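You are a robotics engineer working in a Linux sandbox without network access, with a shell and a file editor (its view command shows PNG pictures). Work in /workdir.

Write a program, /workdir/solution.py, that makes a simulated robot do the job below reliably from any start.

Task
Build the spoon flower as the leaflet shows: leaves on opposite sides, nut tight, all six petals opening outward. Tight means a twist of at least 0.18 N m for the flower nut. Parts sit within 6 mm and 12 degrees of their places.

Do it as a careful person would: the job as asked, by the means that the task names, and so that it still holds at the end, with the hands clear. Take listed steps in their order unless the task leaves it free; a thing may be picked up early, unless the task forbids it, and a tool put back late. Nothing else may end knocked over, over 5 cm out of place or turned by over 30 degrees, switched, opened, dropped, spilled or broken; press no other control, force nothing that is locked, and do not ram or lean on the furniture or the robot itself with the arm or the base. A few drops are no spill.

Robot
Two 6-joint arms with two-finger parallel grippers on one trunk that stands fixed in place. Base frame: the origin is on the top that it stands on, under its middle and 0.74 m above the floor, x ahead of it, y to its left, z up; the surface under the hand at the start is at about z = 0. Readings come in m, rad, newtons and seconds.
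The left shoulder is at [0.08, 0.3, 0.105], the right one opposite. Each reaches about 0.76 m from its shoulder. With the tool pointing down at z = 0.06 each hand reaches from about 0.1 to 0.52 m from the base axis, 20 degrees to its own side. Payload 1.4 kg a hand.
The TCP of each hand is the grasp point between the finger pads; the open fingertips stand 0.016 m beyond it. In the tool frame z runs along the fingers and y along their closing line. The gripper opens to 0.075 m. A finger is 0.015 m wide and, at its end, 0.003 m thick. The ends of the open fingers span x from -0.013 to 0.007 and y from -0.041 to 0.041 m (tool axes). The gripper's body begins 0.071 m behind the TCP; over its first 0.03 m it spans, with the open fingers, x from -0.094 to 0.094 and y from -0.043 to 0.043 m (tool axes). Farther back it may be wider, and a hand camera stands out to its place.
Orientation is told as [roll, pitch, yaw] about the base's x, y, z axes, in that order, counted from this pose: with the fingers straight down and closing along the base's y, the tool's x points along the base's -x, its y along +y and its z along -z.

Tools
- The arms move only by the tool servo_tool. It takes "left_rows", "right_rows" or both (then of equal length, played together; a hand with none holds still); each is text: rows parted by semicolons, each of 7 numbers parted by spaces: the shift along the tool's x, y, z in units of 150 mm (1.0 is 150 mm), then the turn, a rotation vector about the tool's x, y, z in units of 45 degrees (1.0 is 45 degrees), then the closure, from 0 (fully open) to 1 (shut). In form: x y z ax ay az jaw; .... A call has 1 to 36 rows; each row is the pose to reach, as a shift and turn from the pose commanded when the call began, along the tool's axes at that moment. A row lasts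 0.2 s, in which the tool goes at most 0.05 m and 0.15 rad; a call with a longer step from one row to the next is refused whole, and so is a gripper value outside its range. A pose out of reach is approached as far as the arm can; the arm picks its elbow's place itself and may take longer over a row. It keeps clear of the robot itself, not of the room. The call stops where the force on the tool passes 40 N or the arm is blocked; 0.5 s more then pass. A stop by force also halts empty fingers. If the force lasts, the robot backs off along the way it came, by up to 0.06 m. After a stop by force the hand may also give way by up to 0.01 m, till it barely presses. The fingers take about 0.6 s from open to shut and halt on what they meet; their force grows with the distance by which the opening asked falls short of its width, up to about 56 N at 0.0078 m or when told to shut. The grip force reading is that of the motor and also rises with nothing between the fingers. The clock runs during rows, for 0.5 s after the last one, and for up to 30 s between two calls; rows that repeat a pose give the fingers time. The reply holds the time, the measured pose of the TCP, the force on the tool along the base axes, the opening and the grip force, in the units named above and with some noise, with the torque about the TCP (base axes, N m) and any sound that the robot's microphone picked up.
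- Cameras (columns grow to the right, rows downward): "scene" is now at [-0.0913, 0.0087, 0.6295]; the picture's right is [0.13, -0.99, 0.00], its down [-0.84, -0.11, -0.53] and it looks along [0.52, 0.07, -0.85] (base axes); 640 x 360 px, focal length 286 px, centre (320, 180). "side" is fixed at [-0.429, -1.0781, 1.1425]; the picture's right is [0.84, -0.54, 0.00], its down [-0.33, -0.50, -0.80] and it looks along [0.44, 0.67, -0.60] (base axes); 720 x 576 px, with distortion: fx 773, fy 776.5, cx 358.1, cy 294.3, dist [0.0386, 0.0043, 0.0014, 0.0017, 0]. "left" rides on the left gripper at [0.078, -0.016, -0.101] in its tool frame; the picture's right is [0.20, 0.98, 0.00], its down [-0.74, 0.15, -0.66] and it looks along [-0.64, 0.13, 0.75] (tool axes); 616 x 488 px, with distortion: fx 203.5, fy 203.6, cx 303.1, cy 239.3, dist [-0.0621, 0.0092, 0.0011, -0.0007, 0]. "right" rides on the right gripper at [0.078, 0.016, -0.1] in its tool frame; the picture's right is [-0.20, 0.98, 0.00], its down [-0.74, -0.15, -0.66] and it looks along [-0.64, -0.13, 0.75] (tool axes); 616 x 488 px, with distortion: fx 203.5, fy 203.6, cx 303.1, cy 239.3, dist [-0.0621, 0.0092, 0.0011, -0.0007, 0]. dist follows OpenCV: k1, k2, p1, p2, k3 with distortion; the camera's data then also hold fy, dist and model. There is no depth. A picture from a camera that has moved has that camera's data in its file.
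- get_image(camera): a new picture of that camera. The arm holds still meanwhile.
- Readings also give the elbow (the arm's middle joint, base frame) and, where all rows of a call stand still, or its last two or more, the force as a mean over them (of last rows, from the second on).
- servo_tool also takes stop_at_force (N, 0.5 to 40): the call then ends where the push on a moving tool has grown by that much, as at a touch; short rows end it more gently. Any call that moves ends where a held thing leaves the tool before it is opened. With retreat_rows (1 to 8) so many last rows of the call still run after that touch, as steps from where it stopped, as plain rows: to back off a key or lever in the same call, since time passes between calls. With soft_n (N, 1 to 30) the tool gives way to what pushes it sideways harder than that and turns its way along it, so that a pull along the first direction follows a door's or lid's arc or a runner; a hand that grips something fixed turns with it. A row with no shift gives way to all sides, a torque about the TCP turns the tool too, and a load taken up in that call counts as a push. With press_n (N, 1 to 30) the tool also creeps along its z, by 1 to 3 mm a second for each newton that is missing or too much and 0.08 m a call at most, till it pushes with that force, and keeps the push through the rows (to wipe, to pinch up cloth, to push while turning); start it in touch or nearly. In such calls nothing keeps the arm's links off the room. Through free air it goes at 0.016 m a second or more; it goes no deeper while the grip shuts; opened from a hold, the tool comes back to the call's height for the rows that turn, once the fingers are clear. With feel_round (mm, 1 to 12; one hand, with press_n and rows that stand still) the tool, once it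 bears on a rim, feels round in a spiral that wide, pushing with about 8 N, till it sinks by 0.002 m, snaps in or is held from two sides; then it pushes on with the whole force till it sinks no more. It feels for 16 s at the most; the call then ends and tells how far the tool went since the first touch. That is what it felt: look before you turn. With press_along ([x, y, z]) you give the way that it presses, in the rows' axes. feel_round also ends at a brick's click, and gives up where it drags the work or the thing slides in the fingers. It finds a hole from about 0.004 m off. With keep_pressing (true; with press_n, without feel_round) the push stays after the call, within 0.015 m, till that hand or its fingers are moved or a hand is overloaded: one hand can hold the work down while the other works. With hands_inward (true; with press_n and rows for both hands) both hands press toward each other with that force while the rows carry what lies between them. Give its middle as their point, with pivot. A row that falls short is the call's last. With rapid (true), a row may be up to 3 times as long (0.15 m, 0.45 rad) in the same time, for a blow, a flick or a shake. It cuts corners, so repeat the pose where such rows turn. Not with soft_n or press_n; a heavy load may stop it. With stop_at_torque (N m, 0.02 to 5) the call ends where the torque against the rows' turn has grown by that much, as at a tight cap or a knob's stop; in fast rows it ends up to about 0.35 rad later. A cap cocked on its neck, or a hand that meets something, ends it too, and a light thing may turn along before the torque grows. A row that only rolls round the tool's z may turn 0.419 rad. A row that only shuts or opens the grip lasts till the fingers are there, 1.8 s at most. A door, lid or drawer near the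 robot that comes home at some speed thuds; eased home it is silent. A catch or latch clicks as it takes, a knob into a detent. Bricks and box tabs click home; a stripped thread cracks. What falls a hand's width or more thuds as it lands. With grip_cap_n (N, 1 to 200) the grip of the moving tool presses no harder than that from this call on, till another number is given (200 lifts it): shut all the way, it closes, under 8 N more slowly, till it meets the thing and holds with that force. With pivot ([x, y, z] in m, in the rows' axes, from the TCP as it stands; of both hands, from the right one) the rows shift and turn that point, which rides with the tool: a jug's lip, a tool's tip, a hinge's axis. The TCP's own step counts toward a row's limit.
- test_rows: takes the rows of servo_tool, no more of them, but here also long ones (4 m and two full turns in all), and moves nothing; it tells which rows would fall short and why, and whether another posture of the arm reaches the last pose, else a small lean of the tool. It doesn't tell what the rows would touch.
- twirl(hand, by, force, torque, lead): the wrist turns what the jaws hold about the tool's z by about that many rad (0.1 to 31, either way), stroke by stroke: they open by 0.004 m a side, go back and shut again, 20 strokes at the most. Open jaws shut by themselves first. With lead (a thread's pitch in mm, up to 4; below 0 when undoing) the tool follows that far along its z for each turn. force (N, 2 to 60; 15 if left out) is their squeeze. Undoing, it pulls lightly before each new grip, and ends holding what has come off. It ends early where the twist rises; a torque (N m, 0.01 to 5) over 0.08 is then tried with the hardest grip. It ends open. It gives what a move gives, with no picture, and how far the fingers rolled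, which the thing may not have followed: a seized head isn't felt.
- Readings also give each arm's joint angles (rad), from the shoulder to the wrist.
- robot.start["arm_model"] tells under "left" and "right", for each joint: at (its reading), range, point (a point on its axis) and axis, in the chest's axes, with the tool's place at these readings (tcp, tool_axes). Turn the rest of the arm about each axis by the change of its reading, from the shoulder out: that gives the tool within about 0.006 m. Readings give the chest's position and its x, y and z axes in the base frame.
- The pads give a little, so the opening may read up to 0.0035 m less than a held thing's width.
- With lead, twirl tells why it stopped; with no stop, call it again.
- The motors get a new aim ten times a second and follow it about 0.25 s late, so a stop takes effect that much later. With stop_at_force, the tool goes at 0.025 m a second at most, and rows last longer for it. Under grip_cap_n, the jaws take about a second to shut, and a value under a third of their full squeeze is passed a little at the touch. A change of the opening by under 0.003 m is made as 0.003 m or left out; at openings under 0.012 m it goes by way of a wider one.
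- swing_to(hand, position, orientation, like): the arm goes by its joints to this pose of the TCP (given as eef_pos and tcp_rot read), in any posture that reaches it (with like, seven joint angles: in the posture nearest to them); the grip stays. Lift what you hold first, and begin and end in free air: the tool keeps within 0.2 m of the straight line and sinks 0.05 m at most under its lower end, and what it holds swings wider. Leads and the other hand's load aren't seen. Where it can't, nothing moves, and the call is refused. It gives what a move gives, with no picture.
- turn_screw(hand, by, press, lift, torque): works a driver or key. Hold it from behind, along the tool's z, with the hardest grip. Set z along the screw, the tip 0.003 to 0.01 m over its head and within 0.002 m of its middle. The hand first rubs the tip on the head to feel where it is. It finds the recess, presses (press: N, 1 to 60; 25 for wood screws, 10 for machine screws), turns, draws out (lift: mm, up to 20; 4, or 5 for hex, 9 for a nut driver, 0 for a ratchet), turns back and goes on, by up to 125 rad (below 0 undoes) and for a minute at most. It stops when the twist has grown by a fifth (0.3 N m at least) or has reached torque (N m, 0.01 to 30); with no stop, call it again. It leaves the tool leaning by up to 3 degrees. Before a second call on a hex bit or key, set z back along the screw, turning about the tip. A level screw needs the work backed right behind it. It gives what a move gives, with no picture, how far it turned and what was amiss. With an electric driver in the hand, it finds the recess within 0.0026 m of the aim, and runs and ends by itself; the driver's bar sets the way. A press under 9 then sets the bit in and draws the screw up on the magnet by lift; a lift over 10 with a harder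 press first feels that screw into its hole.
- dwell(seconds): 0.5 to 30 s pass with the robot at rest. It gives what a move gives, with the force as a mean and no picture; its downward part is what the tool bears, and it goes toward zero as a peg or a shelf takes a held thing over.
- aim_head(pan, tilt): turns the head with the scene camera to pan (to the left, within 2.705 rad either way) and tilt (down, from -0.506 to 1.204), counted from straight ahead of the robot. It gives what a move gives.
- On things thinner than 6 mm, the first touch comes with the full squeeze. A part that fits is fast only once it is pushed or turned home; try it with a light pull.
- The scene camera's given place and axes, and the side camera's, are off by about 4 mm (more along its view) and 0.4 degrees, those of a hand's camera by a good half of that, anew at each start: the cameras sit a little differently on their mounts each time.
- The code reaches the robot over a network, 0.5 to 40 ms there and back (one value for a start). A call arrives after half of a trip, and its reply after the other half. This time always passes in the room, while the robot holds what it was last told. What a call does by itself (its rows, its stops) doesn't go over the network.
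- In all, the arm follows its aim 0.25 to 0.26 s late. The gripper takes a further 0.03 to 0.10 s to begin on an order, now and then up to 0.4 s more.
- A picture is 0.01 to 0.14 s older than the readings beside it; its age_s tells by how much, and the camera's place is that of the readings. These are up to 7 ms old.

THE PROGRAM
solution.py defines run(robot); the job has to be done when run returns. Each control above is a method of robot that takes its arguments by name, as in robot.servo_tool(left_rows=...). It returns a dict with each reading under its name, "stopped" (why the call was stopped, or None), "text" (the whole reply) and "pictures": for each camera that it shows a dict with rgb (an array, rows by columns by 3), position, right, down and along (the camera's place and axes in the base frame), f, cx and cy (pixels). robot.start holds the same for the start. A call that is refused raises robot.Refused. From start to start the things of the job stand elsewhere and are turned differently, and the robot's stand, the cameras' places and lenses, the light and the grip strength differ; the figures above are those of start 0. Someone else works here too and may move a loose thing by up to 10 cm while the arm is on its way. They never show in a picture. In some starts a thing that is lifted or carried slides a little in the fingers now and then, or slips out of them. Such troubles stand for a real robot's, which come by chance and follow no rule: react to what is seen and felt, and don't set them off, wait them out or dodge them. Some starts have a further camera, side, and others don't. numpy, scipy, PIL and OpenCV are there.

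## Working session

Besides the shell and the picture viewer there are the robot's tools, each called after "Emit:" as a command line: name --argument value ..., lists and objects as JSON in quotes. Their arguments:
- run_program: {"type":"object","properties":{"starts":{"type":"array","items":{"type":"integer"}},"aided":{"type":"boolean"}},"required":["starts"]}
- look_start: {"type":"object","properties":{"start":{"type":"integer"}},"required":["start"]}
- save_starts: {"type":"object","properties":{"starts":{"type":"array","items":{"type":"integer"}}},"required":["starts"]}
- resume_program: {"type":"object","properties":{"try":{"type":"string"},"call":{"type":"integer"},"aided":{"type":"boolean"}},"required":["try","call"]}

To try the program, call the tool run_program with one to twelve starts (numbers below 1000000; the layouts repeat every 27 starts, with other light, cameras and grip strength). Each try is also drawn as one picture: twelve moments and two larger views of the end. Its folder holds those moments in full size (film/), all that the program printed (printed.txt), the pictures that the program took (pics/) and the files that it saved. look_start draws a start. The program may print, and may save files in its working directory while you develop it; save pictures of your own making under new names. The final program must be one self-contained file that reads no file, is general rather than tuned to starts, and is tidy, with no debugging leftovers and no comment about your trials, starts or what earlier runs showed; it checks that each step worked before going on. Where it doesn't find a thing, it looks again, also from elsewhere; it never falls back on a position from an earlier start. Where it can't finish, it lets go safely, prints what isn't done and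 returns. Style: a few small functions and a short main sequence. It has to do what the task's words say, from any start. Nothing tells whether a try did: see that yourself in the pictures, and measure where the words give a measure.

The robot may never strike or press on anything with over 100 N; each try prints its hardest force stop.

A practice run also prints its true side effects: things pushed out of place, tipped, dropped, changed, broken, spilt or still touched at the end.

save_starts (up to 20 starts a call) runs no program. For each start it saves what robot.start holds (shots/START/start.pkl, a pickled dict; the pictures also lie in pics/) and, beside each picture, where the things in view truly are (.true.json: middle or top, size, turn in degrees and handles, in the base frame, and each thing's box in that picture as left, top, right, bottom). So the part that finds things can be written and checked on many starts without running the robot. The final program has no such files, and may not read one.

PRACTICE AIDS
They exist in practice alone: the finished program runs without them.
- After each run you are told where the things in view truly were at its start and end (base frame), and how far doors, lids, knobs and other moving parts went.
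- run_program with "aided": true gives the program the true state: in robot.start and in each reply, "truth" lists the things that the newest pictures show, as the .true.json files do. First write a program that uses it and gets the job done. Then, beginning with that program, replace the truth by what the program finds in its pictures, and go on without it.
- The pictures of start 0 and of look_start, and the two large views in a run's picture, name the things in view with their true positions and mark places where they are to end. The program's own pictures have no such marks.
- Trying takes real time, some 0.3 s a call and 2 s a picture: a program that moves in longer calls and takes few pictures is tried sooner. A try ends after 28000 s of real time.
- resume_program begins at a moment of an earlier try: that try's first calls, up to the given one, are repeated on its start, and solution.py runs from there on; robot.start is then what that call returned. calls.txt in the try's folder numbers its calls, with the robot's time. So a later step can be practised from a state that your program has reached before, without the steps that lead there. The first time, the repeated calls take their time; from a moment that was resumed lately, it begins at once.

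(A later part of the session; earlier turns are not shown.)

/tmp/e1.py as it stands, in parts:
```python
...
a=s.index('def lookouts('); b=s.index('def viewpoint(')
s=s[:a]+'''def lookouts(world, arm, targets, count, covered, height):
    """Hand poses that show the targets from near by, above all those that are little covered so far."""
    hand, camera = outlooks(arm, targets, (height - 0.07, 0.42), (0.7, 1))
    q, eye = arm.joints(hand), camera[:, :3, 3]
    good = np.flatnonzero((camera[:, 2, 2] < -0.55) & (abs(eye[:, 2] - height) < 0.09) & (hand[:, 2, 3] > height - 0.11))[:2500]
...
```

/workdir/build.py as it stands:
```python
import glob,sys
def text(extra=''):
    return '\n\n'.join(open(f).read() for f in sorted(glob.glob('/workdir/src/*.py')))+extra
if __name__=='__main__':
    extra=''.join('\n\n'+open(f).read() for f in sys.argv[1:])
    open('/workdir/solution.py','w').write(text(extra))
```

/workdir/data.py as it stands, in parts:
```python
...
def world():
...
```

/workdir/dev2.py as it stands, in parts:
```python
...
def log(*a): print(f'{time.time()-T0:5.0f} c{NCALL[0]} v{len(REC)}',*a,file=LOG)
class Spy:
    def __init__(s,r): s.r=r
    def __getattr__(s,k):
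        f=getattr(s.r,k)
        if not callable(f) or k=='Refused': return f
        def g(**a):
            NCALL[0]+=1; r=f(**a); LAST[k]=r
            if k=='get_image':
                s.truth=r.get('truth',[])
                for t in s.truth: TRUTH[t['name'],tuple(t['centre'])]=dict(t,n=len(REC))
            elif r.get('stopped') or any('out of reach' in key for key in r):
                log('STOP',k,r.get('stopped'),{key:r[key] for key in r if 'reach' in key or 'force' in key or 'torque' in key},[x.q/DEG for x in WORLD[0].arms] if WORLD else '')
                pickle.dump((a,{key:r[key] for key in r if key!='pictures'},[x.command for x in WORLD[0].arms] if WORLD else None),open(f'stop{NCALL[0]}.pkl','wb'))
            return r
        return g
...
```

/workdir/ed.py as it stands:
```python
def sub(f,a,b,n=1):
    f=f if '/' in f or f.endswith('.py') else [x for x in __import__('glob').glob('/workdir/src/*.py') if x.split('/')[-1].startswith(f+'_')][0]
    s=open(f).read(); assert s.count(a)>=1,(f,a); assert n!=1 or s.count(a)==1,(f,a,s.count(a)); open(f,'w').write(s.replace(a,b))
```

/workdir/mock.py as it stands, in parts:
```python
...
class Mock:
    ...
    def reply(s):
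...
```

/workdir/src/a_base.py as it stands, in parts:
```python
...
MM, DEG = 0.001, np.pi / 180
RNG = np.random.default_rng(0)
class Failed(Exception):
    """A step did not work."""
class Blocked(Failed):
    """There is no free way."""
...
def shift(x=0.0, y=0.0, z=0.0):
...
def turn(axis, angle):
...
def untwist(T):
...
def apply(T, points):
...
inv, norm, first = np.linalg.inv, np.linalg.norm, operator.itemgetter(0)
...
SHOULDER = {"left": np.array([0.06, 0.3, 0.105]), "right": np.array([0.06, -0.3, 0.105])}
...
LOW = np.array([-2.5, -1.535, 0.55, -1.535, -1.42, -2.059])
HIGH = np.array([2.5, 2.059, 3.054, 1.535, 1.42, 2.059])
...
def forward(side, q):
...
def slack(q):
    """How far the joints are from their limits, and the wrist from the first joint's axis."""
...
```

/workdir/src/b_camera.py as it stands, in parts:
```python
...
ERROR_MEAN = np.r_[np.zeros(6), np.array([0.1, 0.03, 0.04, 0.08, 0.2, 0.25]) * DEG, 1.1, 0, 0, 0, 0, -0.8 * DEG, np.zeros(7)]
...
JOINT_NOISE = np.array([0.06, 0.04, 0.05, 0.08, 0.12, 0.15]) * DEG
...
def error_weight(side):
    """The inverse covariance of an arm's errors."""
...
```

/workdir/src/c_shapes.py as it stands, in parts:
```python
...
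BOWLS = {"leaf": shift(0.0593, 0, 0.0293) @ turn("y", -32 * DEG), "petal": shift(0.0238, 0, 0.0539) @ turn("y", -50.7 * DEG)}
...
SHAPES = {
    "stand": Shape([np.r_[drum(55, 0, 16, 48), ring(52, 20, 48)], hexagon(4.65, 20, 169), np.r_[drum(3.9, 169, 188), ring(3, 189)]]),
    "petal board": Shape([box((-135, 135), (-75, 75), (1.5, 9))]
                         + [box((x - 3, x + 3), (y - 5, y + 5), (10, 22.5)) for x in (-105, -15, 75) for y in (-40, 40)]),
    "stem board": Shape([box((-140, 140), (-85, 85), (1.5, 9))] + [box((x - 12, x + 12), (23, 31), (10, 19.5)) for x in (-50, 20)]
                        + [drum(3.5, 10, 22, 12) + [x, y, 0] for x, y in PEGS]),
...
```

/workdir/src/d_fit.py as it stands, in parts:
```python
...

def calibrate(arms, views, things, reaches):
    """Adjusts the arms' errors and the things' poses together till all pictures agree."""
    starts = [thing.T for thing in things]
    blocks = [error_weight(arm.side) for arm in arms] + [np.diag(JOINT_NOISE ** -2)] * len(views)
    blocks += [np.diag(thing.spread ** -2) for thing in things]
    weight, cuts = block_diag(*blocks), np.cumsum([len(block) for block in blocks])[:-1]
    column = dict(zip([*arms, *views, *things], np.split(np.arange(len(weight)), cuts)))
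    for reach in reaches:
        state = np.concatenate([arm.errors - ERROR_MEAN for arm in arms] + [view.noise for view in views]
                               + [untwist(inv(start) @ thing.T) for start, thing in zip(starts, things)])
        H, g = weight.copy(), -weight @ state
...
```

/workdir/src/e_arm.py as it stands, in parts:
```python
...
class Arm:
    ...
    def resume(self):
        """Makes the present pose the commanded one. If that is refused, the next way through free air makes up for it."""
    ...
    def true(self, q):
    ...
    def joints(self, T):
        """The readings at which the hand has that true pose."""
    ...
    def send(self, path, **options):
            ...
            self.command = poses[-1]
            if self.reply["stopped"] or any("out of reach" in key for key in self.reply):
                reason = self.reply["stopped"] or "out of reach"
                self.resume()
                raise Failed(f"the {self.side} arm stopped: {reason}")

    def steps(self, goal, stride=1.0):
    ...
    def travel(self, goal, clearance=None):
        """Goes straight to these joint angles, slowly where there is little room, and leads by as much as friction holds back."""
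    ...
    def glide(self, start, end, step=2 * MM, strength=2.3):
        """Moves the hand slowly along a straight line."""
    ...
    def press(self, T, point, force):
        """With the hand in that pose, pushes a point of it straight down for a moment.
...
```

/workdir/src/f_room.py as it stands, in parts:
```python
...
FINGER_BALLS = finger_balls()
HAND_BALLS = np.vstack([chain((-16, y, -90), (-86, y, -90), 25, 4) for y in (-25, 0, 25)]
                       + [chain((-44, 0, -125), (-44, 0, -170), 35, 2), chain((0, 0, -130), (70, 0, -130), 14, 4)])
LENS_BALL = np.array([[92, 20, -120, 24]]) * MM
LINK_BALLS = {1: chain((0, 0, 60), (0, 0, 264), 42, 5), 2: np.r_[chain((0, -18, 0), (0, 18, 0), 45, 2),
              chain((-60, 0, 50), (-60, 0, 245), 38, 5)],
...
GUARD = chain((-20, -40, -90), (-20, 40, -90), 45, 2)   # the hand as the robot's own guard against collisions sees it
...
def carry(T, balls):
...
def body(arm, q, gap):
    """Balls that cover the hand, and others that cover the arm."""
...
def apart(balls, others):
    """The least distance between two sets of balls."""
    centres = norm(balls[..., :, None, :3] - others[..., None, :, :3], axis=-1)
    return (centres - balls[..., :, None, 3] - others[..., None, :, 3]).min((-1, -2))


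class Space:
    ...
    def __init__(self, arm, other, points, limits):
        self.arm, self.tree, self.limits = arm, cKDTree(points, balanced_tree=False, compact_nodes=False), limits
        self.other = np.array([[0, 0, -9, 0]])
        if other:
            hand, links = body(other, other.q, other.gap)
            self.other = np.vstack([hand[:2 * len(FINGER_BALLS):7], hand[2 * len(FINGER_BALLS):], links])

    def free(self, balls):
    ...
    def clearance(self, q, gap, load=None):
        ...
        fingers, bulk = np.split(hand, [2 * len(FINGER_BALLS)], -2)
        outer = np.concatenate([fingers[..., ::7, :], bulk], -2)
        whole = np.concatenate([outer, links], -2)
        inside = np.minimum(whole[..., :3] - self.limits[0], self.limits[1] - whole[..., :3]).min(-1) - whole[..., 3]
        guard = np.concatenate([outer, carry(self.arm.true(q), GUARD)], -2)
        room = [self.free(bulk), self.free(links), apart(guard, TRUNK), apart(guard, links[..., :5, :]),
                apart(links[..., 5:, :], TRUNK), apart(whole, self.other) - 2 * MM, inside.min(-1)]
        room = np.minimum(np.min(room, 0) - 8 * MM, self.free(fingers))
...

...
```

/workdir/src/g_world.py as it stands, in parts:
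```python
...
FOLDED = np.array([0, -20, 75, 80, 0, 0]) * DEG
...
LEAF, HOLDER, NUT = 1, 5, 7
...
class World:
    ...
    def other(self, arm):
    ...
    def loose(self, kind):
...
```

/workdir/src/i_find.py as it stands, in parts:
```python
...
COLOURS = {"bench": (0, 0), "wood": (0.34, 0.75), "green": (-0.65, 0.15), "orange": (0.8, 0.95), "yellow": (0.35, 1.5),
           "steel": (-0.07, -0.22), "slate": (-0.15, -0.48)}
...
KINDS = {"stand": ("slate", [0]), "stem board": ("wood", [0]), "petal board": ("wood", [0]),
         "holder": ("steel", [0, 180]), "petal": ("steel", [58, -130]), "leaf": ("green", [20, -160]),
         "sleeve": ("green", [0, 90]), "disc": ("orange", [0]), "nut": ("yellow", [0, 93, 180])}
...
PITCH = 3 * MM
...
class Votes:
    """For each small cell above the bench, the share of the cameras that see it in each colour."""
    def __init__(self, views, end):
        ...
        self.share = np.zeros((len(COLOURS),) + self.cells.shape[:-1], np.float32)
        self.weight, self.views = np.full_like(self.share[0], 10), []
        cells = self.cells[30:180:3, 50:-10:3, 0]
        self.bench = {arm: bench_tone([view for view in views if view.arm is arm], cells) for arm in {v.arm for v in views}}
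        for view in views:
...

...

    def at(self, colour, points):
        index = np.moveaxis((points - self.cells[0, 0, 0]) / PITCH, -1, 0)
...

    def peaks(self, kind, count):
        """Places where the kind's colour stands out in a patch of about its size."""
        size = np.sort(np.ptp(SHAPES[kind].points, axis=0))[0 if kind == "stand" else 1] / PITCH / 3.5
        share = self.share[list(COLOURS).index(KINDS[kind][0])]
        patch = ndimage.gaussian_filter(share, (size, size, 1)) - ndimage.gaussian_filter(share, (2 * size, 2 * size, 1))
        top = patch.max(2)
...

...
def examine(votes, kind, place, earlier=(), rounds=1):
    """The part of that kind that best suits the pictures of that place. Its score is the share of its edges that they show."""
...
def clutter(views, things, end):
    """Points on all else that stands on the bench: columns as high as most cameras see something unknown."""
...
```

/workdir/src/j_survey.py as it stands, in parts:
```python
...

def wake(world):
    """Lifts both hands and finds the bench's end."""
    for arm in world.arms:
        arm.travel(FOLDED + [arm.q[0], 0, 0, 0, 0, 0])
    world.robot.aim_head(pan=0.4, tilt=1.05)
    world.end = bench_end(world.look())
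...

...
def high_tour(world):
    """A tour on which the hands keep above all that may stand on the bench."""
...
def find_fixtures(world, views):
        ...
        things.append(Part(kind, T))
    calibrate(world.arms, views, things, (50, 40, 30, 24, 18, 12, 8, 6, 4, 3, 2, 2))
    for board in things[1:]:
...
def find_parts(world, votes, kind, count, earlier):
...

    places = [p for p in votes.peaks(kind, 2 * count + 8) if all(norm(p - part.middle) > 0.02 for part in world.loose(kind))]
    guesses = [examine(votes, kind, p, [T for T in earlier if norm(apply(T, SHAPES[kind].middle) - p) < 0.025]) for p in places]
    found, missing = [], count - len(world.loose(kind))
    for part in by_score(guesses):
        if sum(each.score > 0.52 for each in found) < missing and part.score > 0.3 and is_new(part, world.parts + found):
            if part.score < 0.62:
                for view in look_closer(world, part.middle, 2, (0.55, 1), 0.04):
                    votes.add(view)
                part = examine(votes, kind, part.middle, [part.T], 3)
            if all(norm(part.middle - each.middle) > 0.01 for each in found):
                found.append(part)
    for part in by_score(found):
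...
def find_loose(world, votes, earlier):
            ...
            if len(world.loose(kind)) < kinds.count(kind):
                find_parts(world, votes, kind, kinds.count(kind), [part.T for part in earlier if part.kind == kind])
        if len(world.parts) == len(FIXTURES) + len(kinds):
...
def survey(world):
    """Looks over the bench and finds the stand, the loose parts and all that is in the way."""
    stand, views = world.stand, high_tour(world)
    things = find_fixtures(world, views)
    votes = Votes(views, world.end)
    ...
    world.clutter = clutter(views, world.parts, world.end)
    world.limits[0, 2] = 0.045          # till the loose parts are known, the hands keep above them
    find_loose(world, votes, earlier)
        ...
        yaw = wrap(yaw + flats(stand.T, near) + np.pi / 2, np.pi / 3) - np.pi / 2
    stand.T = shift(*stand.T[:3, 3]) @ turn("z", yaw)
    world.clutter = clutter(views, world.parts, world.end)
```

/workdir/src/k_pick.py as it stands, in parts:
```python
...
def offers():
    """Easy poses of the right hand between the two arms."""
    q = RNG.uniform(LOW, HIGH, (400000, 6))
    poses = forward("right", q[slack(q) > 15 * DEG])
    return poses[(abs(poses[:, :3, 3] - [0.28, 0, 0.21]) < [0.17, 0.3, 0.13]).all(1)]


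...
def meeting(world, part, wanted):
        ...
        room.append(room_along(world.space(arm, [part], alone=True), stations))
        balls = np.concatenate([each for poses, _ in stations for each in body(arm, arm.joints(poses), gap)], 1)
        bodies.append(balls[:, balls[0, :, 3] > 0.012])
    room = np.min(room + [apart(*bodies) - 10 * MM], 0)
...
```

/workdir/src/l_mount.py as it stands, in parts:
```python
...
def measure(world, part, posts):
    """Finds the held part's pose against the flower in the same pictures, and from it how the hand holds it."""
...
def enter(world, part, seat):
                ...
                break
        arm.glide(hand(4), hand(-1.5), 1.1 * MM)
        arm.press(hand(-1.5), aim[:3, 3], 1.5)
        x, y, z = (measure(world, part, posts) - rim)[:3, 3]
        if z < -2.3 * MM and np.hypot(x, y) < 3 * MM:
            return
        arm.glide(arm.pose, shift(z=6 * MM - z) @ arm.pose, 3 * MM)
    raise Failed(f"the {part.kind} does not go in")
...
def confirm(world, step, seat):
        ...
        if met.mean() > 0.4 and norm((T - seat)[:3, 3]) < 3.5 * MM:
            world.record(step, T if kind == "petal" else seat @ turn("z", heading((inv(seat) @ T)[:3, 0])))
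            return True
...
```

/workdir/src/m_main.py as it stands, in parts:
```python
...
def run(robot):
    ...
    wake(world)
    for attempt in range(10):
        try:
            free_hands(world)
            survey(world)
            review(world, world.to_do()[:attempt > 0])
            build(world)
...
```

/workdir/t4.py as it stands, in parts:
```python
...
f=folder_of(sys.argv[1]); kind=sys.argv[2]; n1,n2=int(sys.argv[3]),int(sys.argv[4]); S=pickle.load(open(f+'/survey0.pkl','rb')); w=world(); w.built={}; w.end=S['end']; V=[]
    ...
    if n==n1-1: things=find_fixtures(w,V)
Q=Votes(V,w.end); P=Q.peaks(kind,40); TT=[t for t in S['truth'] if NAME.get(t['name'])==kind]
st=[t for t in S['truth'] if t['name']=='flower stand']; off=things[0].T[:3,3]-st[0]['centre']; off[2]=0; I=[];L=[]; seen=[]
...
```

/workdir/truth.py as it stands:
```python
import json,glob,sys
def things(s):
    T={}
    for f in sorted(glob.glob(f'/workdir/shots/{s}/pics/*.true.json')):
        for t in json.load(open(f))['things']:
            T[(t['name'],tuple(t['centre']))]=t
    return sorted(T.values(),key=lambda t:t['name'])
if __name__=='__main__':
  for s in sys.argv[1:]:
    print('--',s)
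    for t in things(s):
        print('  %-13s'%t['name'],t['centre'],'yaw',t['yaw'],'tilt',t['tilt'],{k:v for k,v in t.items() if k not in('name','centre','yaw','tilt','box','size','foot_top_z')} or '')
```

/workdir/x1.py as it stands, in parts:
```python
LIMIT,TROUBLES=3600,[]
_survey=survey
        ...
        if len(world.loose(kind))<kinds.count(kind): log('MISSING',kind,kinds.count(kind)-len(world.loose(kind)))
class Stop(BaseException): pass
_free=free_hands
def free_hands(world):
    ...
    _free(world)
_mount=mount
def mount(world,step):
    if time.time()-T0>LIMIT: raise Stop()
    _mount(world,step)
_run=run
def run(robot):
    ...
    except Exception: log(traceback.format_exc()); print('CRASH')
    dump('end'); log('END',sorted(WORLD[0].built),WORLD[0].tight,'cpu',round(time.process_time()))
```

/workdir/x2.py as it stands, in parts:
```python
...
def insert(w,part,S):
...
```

View /workdir/v/a.png

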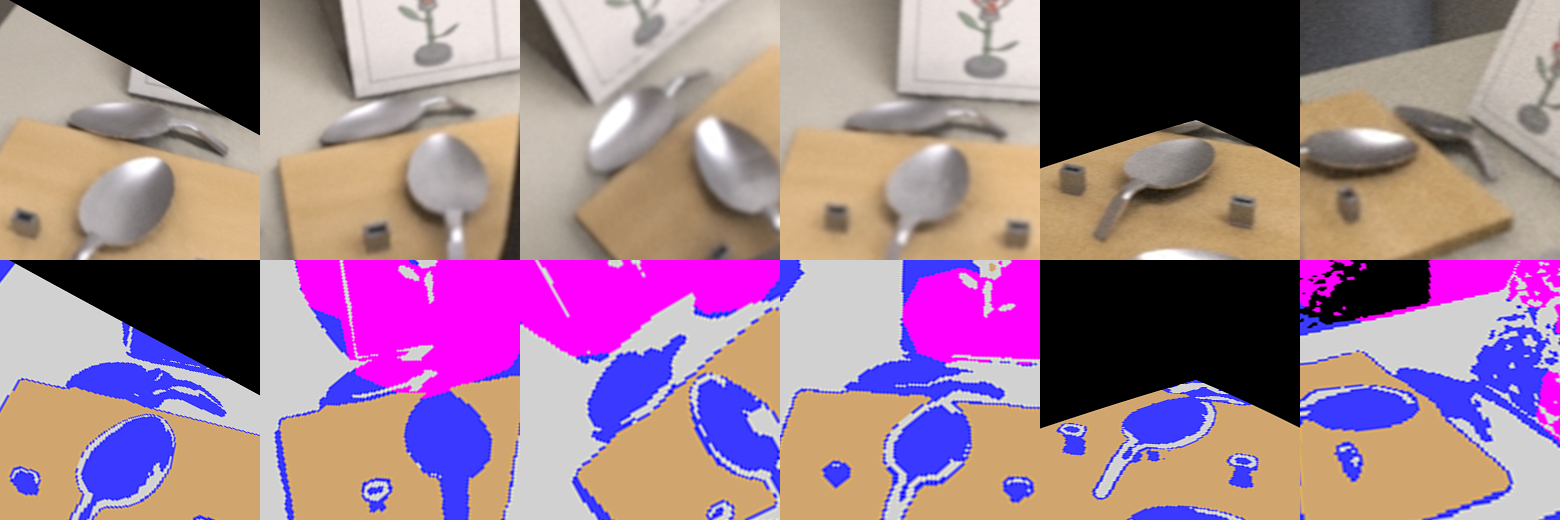

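```bash
cd /workdir; cat >> t4.py <<'E'
if len(sys.argv)>6:
    im=np.uint8((Q.share[list(COLOURS).index(KINDS[kind][0])][:,:,1:4].mean(2)*255).clip(0,255)); im=cv2.cvtColor(cv2.resize(im,None,fx=3,fy=3),cv2.COLOR_GRAY2BGR)
    px=lambda p:(int((p[1]-Q.cells[0,0,0,1])/PITCH*3),int((p[0]-Q.cells[0,0,0,0])/PITCH*3))
    for c in S['clutter']:
        if c[2]>0.03: cv2.circle(im,px(c),1,(255,120,0),-1)
    for i,p in enumerate(P[:30]):
        e=examine(Q,kind,p); cv2.putText(im,f'{i}:{e.score*100:.0f}',px(p),0,0.5,(0,0,255),2); print(i,p,round(e.score,2),end=' | ')
    cv2.imwrite('v/a.png',im)
E
OMP_NUM_THREADS=1 timeout 500 python3 t4.py 050_start25 petal 24 35 bad map | tail -1; python3 - <<'E'
import sys; sys.path.insert(0,'/workdir')
from truth import things
import numpy as np
names={}
for s in range(27):
    T=things(s)
    for t in T: names.setdefault(t['name'],[]).append(s)
print({k:len(v) for k,v in names.items()})
E
```

```text
0 [ 0.31 -0.25  0.01] 0.25 | 1 [0.24 0.37 0.01] 0.6 | 2 [0.39 0.24 0.01] 0.66 | 3 [0.51 0.15 0.  ] 0.62 | 4 [0.09 0.36 0.02] 0.33 | 5 [0.42 0.39 0.01] 0.56 | 6 [0.47 0.28 0.01] 0.72 | 7 [ 0.04 -0.23  0.  ] 0.28 | 8 [ 0.38 -0.34  0.  ] 0.36 | 9 [0.07 0.23 0.02] 0.31 | 10 [ 0.55 -0.36  0.02] 0.36 | 11 [0.02 0.38 0.02] 0.28 | 12 [ 0.56 -0.09  0.02] 0.2 | 13 [ 0.08 -0.22  0.  ] 0.31 | 14 [ 0.54 -0.08  0.05] 0.26 | 15 [ 0.09 -0.37  0.02] 0 | 16 [-0.05  0.26  0.04] 0.29 | 17 [ 0.57 -0.32  0.06] 0.32 | 18 [ 0.56 -0.3   0.01] 0.34 | 19 [ 0.34 -0.49  0.05] 0 | 20 [0.57 0.29 0.05] 0.26 | 21 [0.7  0.32 0.02] 0.17 | 22 [0.53 0.3  0.  ] 0.47 | 23 [ 0.7  -0.12  0.05] 0 | 24 [ 0.53 -0.44  0.04] 0.26 | 25 [0.53 0.23 0.04] 0 | 26 [0.5  0.19 0.06] 0.63 | 27 [ 0.54 -0.42  0.02] 0.24 | 28 [0.7  0.2  0.03] 0.15 | 29 [0.7  0.17 0.05] 0 | {'centre disc': 27, 'flower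 nut': 27, 'petal board': 16, 'petal holder': 27, 'spool nut': 19, 'spoon leaf': 54, 'spoon petal': 162, 'stem sleeve': 81, 'roller guard': 6, 'shaft nut': 4, 'guard nut': 4, 'stem parts board': 1, 'wire spool': 3, 'scrap tray': 1}
```

View /workdir/v/a.png

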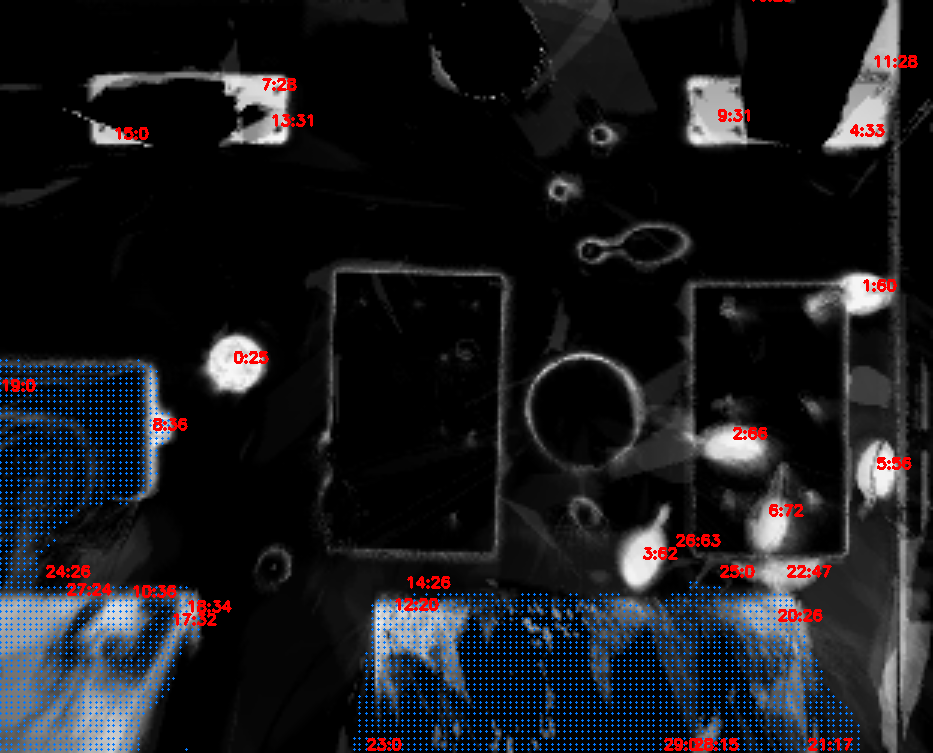

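```bash
cd /workdir; cat > e4.py <<'E'
from ed import *
# wake
sub('j','''        arm.travel(FOLDED + [arm.q[0], 0, 0, 0, 0, 0])
''','''        if abs(arm.q[0]) > 0.4:         # turned aside, it may reach past the bench, so it first draws in
            arm.travel(np.r_[arm.q[0], np.array([-15, 107, 85]) * DEG, arm.q[4:]])
        arm.travel(FOLDED + [arm.q[0].clip(-0.4, 0.4), 0, 0, 0, 0, 0])
''')
sub('m','''    wake(world)
    for attempt in range(10):
        try:
''','''    for attempt in range(10):
        try:
            if world.end is None:
                wake(world)
''')
# berth
sub('f','''TRUNK = ''','''BERTH = np.outer(np.repeat([15, 38, 8], [5, 7, 4]), [0, 0, 0, MM])  # how much wider it takes the links, between the arms
TRUNK = ''')
sub('f','''    centres = norm(balls[..., :, None, :3] - others[..., None, :, :3], axis=-1)
    return (centres - balls[..., :, None, 3] - others[..., None, :, 3]).min((-1, -2))
''','''    a, b = np.float32(balls[..., :, None, :]), np.float32(others[..., None, :, :])
    return (np.sqrt(sum((a[..., k] - b[..., k]) ** 2 for k in range(3))) - a[..., 3] - b[..., 3]).min((-1, -2))
''')
sub('f','''        self.other = np.array([[0, 0, -9, 0]])
        if other:
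            hand, links = body(other, other.q, other.gap)
            self.other = np.vstack([hand[:2 * len(FINGER_BALLS):7], hand[2 * len(FINGER_BALLS):], links])
''','''        self.other = self.guarded = np.array([[0, 0, -9, 0]])
        if other:
            hand, links = body(other, other.q, other.gap)
            self.other, self.guarded = np.r_[hand[COARSE], links], np.r_[hand[COARSE], links + BERTH]
''')
sub('f','''LINK_BALLS = {''','''COARSE = np.r_[0:2 * len(FINGER_BALLS):7, -len(HAND_BALLS) - 1:0]     # enough of the hand's balls to keep other links off
LINK_BALLS = {''')
sub('f','''        outer = np.concatenate([fingers[..., ::7, :], bulk], -2)
        whole = np.concatenate([outer, links], -2)
''','''        whole, wide, guard = (np.concatenate([hand[..., COARSE, :], rest], -2)
                              for rest in (links, links + BERTH, carry(self.arm.true(q), GUARD)))
''')
sub('f','''        guard = np.concatenate([outer, carry(self.arm.true(q), GUARD)], -2)
''','')
sub('f','apart(whole, self.other) - 2 * MM','apart(wide, self.guarded) - 2 * MM')
sub('k','''        balls = np.concatenate([each for poses, _ in stations for each in body(arm, arm.joints(poses), gap)], 1)
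''','''        pieces = [body(arm, arm.joints(poses), gap) for poses, _ in stations]
        balls = np.concatenate([each for hand, links in pieces for each in (hand, links + BERTH)], 1)
''')
sub('k','''    q = RNG.uniform(LOW, HIGH, (400000, 6))
    poses = forward("right", q[slack(q) > 15 * DEG])
    return poses[(abs(poses[:, :3, 3] - [0.28, 0, 0.21]) < [0.17, 0.3, 0.13]).all(1)]
''','''    batches = (forward("right", q[slack(q) > 15 * DEG]) for q in RNG.uniform(LOW, HIGH, (20, 20000, 6)))
    return np.concatenate([poses[(abs(poses[:, :3, 3] - [0.28, 0, 0.21]) < [0.17, 0.3, 0.13]).all(1)] for poses in batches])
''')
sub('e','''            if self.reply["stopped"] or any("out of reach" in key for key in self.reply):
                reason = self.reply["stopped"] or "out of reach"
                self.resume()
                raise Failed(f"the {self.side} arm stopped: {reason}")
''','''            stop, short = self.reply["stopped"], any("out of reach" in key for key in self.reply)
            if stop or short:
                self.resume()
                raise Failed(f"the {self.side} arm {stop}") if stop else Blocked(f"the {self.side} arm fell short")
''')
# frozen calibration
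sub('d','''def calibrate(arms, views, things, reaches):
    """Adjusts the arms' errors and the things' poses together till all pictures agree."""
    starts = [thing.T for thing in things]
    blocks = [error_weight(arm.side) for arm in arms] + [np.diag(JOINT_NOISE ** -2)] * len(views)
''','''def calibrate(world, views, things, reaches):
    """Adjusts the things' poses and the arms' errors together till all pictures agree.
    Once a part has been mounted with them, the errors stay as they are."""
    arms, starts = world.arms, [thing.T for thing in things]
    means = [arm.errors if world.built else ERROR_MEAN for arm in arms]
    blocks = [error_weight(arm.side) * (1e8 if world.built else 1) for arm in arms] + [np.diag(JOINT_NOISE ** -2)] * len(views)
''')
sub('d','[arm.errors - ERROR_MEAN for arm in arms]','[arm.errors - mean for arm, mean in zip(arms, means)]')
sub('j','calibrate(world.arms,','calibrate(world,',2)
sub('j','''    stand, views = world.stand, high_tour(world)
''','''    stand, known, views = world.stand, world.stand.T, high_tour(world)
''')
sub('j','''    stand.T = shift(*stand.T[:3, 3]) @ turn("z", yaw)
''','''    stand.T = shift(*stand.T[:3, 3]) @ turn("z", yaw)
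    if LEAF in world.built and (abs(untwist(inv(known) @ stand.T)) < np.repeat([3 * MM, 10 * DEG], 3)).all():
        stand.T = known
''')
sub('l','T if kind == "petal" else seat @','T if kind in BOWLS else seat @')
# peaks
sub('i','''        self.weight, self.views = np.full_like(self.share[0], 10), []
''','''        self.weight, self.views = np.full_like(self.share[0], 10), []
        self.likely, self.checked = np.ones_like(self.weight[..., :1]), []
''')
sub('i','''    def at(self, colour, points):''','''    def discount(self, clutter):
        """Makes the colours count less where tall things stand and on the arms' base plates."""
        spots = self.cells[..., :1, :2]
        plates = (abs(abs(spots) - SHOULDER["left"][:2]) < [0.04, 0.105]).all(-1)
        self.likely[plates | (cKDTree(clutter[clutter[:, 2] > 0.04, :2]).query(spots)[0] < 5 * MM)] = 0.25

    def at(self, colour, points):''')
sub('i','''        share = self.share[list(COLOURS).index(KINDS[kind][0])]
''','''        share = self.share[list(COLOURS).index(KINDS[kind][0])] * self.likely
''')
sub('j','''    world.limits[0, 2] = 0.045 ''','''    votes.discount(world.clutter)
    world.limits[0, 2] = 0.045 ''')
sub('j','''    places = [p for p in votes.peaks(kind, 2 * count + 8) if all(norm(p - part.middle) > 0.02 for part in world.loose(kind))]
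    guesses = [examine(votes, kind, p, [T for T in earlier if norm(apply(T, SHAPES[kind].middle) - p) < 0.025]) for p in places]
    found, missing = [], count - len(world.loose(kind))
''','''    found, missing = [], count - len(world.loose(kind))
    done = [part for part in world.parts + votes.checked if part.kind == kind]
    places = [p for p in votes.peaks(kind, 99) if all(norm(p - part.middle) > 0.025 for part in done)][:2 * missing + 8]
    places += [part.middle for part in earlier if all(norm(part.middle - p) > 0.025 for p in places + [p.middle for p in done])]
    guesses = [examine(votes, kind, p, [part.T for part in earlier if norm(part.middle - p) < 0.025]) for p in places]
''')
sub('j','''                part = examine(votes, kind, part.middle, [part.T], 3)
''','''                part = examine(votes, kind, part.middle, [part.T], 3)
                votes.checked += [part] * (part.score < 0.36)
''')
sub('j','[part.T for part in earlier if part.kind == kind])','[part for part in earlier if part.kind == kind])')
# enter: deeper second probe
sub('l','''        arm.glide(hand(4), hand(-1.5), 1.1 * MM)
        arm.press(hand(-1.5), aim[:3, 3], 1.5)
        x, y, z = (measure(world, part, posts) - rim)[:3, 3]
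        if z < -2.3 * MM and np.hypot(x, y) < 3 * MM:
            return
''','''        for start, depth in (4, -1.5), (-1.5, -3.5):
            arm.glide(hand(start), hand(depth), 1.1 * MM)
            arm.press(hand(depth), aim[:3, 3], 1.5)
            x, y, z = (measure(world, part, posts) - rim)[:3, 3]
            if z < -2.3 * MM and np.hypot(x, y) < 3 * MM:
                return
            if z > -0.6 * MM:
                break
''')
sub('dev2.py','NCALL[0]+=1; r=f(**a)','''NCALL[0]+=1
            if time.time()-T0>LIMIT: raise Stop()
            r=f(**a)''')
sub('dev2.py','class Spy:','''LIMIT=4200
class Stop(BaseException): pass
class Spy:''')
sub('x1.py','LIMIT,TROUBLES=3600,[]','TROUBLES=[]')
sub('x1.py','class Stop(BaseException): pass\n','')
sub('x1.py','''_mount=mount
def mount(world,step):
    if time.time()-T0>LIMIT: raise Stop()
    _mount(world,step)
''','')
sub('x1.py',"'cpu',round(time.process_time()))","'cpu',round(time.process_time()),'MB',__import__('resource').getrusage(0).ru_maxrss//1024)")
sub('t4.py','Q=Votes(V,w.end);',"Q=Votes(V,w.end); Q.discount(S['clutter']);")
E
python3 e4.py; ls runs/*/survey0.pkl | tr '\n' ' '; /usr/bin/time -f %M env OMP_NUM_THREADS=1 timeout 500 python3 t4.py 050_start25 petal 24 35 bad | cut -c1-100
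```

```text
runs/039_start17/survey0.pkl runs/039_start3/survey0.pkl runs/039_start5/survey0.pkl runs/041_start1/survey0.pkl runs/041_start25/survey0.pkl runs/050_start13/survey0.pkl runs/050_start25/survey0.pkl runs/050_start9/survey0.pkl bash: /usr/bin/time: No such file or directory
```

```bash
cd /workdir; (OMP_NUM_THREADS=1 timeout 500 python3 t4.py 050_start25 petal 24 35 bad | cut -c1-100) & mkdir -p /tmp/m; cd /tmp/m; echo "import resource; print('MB',resource.getrusage(0).ru_maxrss//1024)" >> /workdir/mock4.py; python3 /workdir/build.py /workdir/dev2.py; OMP_NUM_THREADS=1 timeout 550 python3 /workdir/mock4.py 041_start1 2>&1 | tail -5; grep -E "FAILED|hook|take|closer" log.txt | cut -c1-150 | sed 's/  */ /g' | tail -60; wait
```

```text
[0.496, 0.159, 0.003] 58 peak 3 5 score 0.62 err 2 at truth 0.62 [0.34, 0.37, 0.37, 0.4] [0.47, 0.47
[0.246, 0.361, 0.007] 67 peak 1 4 score 0.65 err 3 at truth 0.58 [0.21, 0.26, 0.29, 0.32] [0.55, 0.5
[0.519, 0.287, 0.004] 60 peak 11 14 score 0.46 err 4 at truth 0.27 [0.28, 0.29, 0.3, 0.36] [0.23, 0.
[0.389, 0.23, 0.011] 48 peak 2 5 score 0.66 err 2 at truth 0.65 [0.21, 0.23, 0.27, 0.31] [0.53, 0.53
[0.431, 0.383, 0.003] 58 peak 4 5 score 0.56 err 3 at truth 0.5 [0.23, 0.27, 0.32, 0.48] [0.4, 0.41,
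[0.452, 0.284, 0.013] 58 peak 5 3 score 0.72 err 2 at truth 0.71 [0.24, 0.25, 0.28, 0.32] [0.52, 0.3
Trouble: no way to move a nut.
second survey
calls 358 sim 1011.5000000000001 real 40.367469787597656
MB 204
 1 c9 v1 take left petal [480.1 333.7 3.53] tilt 37 rel 96 merit 7.1
 4 c25 v2 take left sleeve [254.65 330.35 18.65] tilt 45 rel 45 merit 11.6
 7 c82 v11 closer 9l0.13 10r0.13 1
 8 c82 v11 take right leaf [182.2 203.4 11.63] tilt 33 rel 50 merit 5.1
 8 c99 v12 take left leaf [153.49 -95.68 11.55] tilt 34 rel 50 merit 7.3
 13 c161 v21 closer 19r0.12 20l0.13 1
 14 c161 v21 take left sleeve [241.78 379.19 19.01] tilt 45 rel 45 merit 11.6
 17 c213 v30 closer 28l0.12 29l0.13 1
 18 c213 v30 take left leaf [292.37 112.4 24.77] tilt 8 rel 15 merit 4.6
 19 c232 v31 take left leaf [237.33 -53.29 11.55] tilt 39 rel 55 merit 7.2
 24 c285 v40 closer 38l0.12 39l0.13 1
 24 c285 v40 take left sleeve [333.32 8.13 18.5 ] tilt 46 rel 45 merit 11.6
 27 c337 v49 closer 47r0.12 48r0.13 1
 27 c337 v49 take left holder [480.83 2.34 9.42] tilt 25 rel 25 merit 12.0
 30 c386 v58 closer 56l0.12 57r0.13 2
 30 c386 v58 take left disc [128.38 50.41 4.11] tilt 36 rel 30 merit 7.4
 32 c422 v67 closer 65l0.13 66l0.13 1
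 40 c422 v67 FAILED in better_place no way to move a nut ['better_place'] [] []
```

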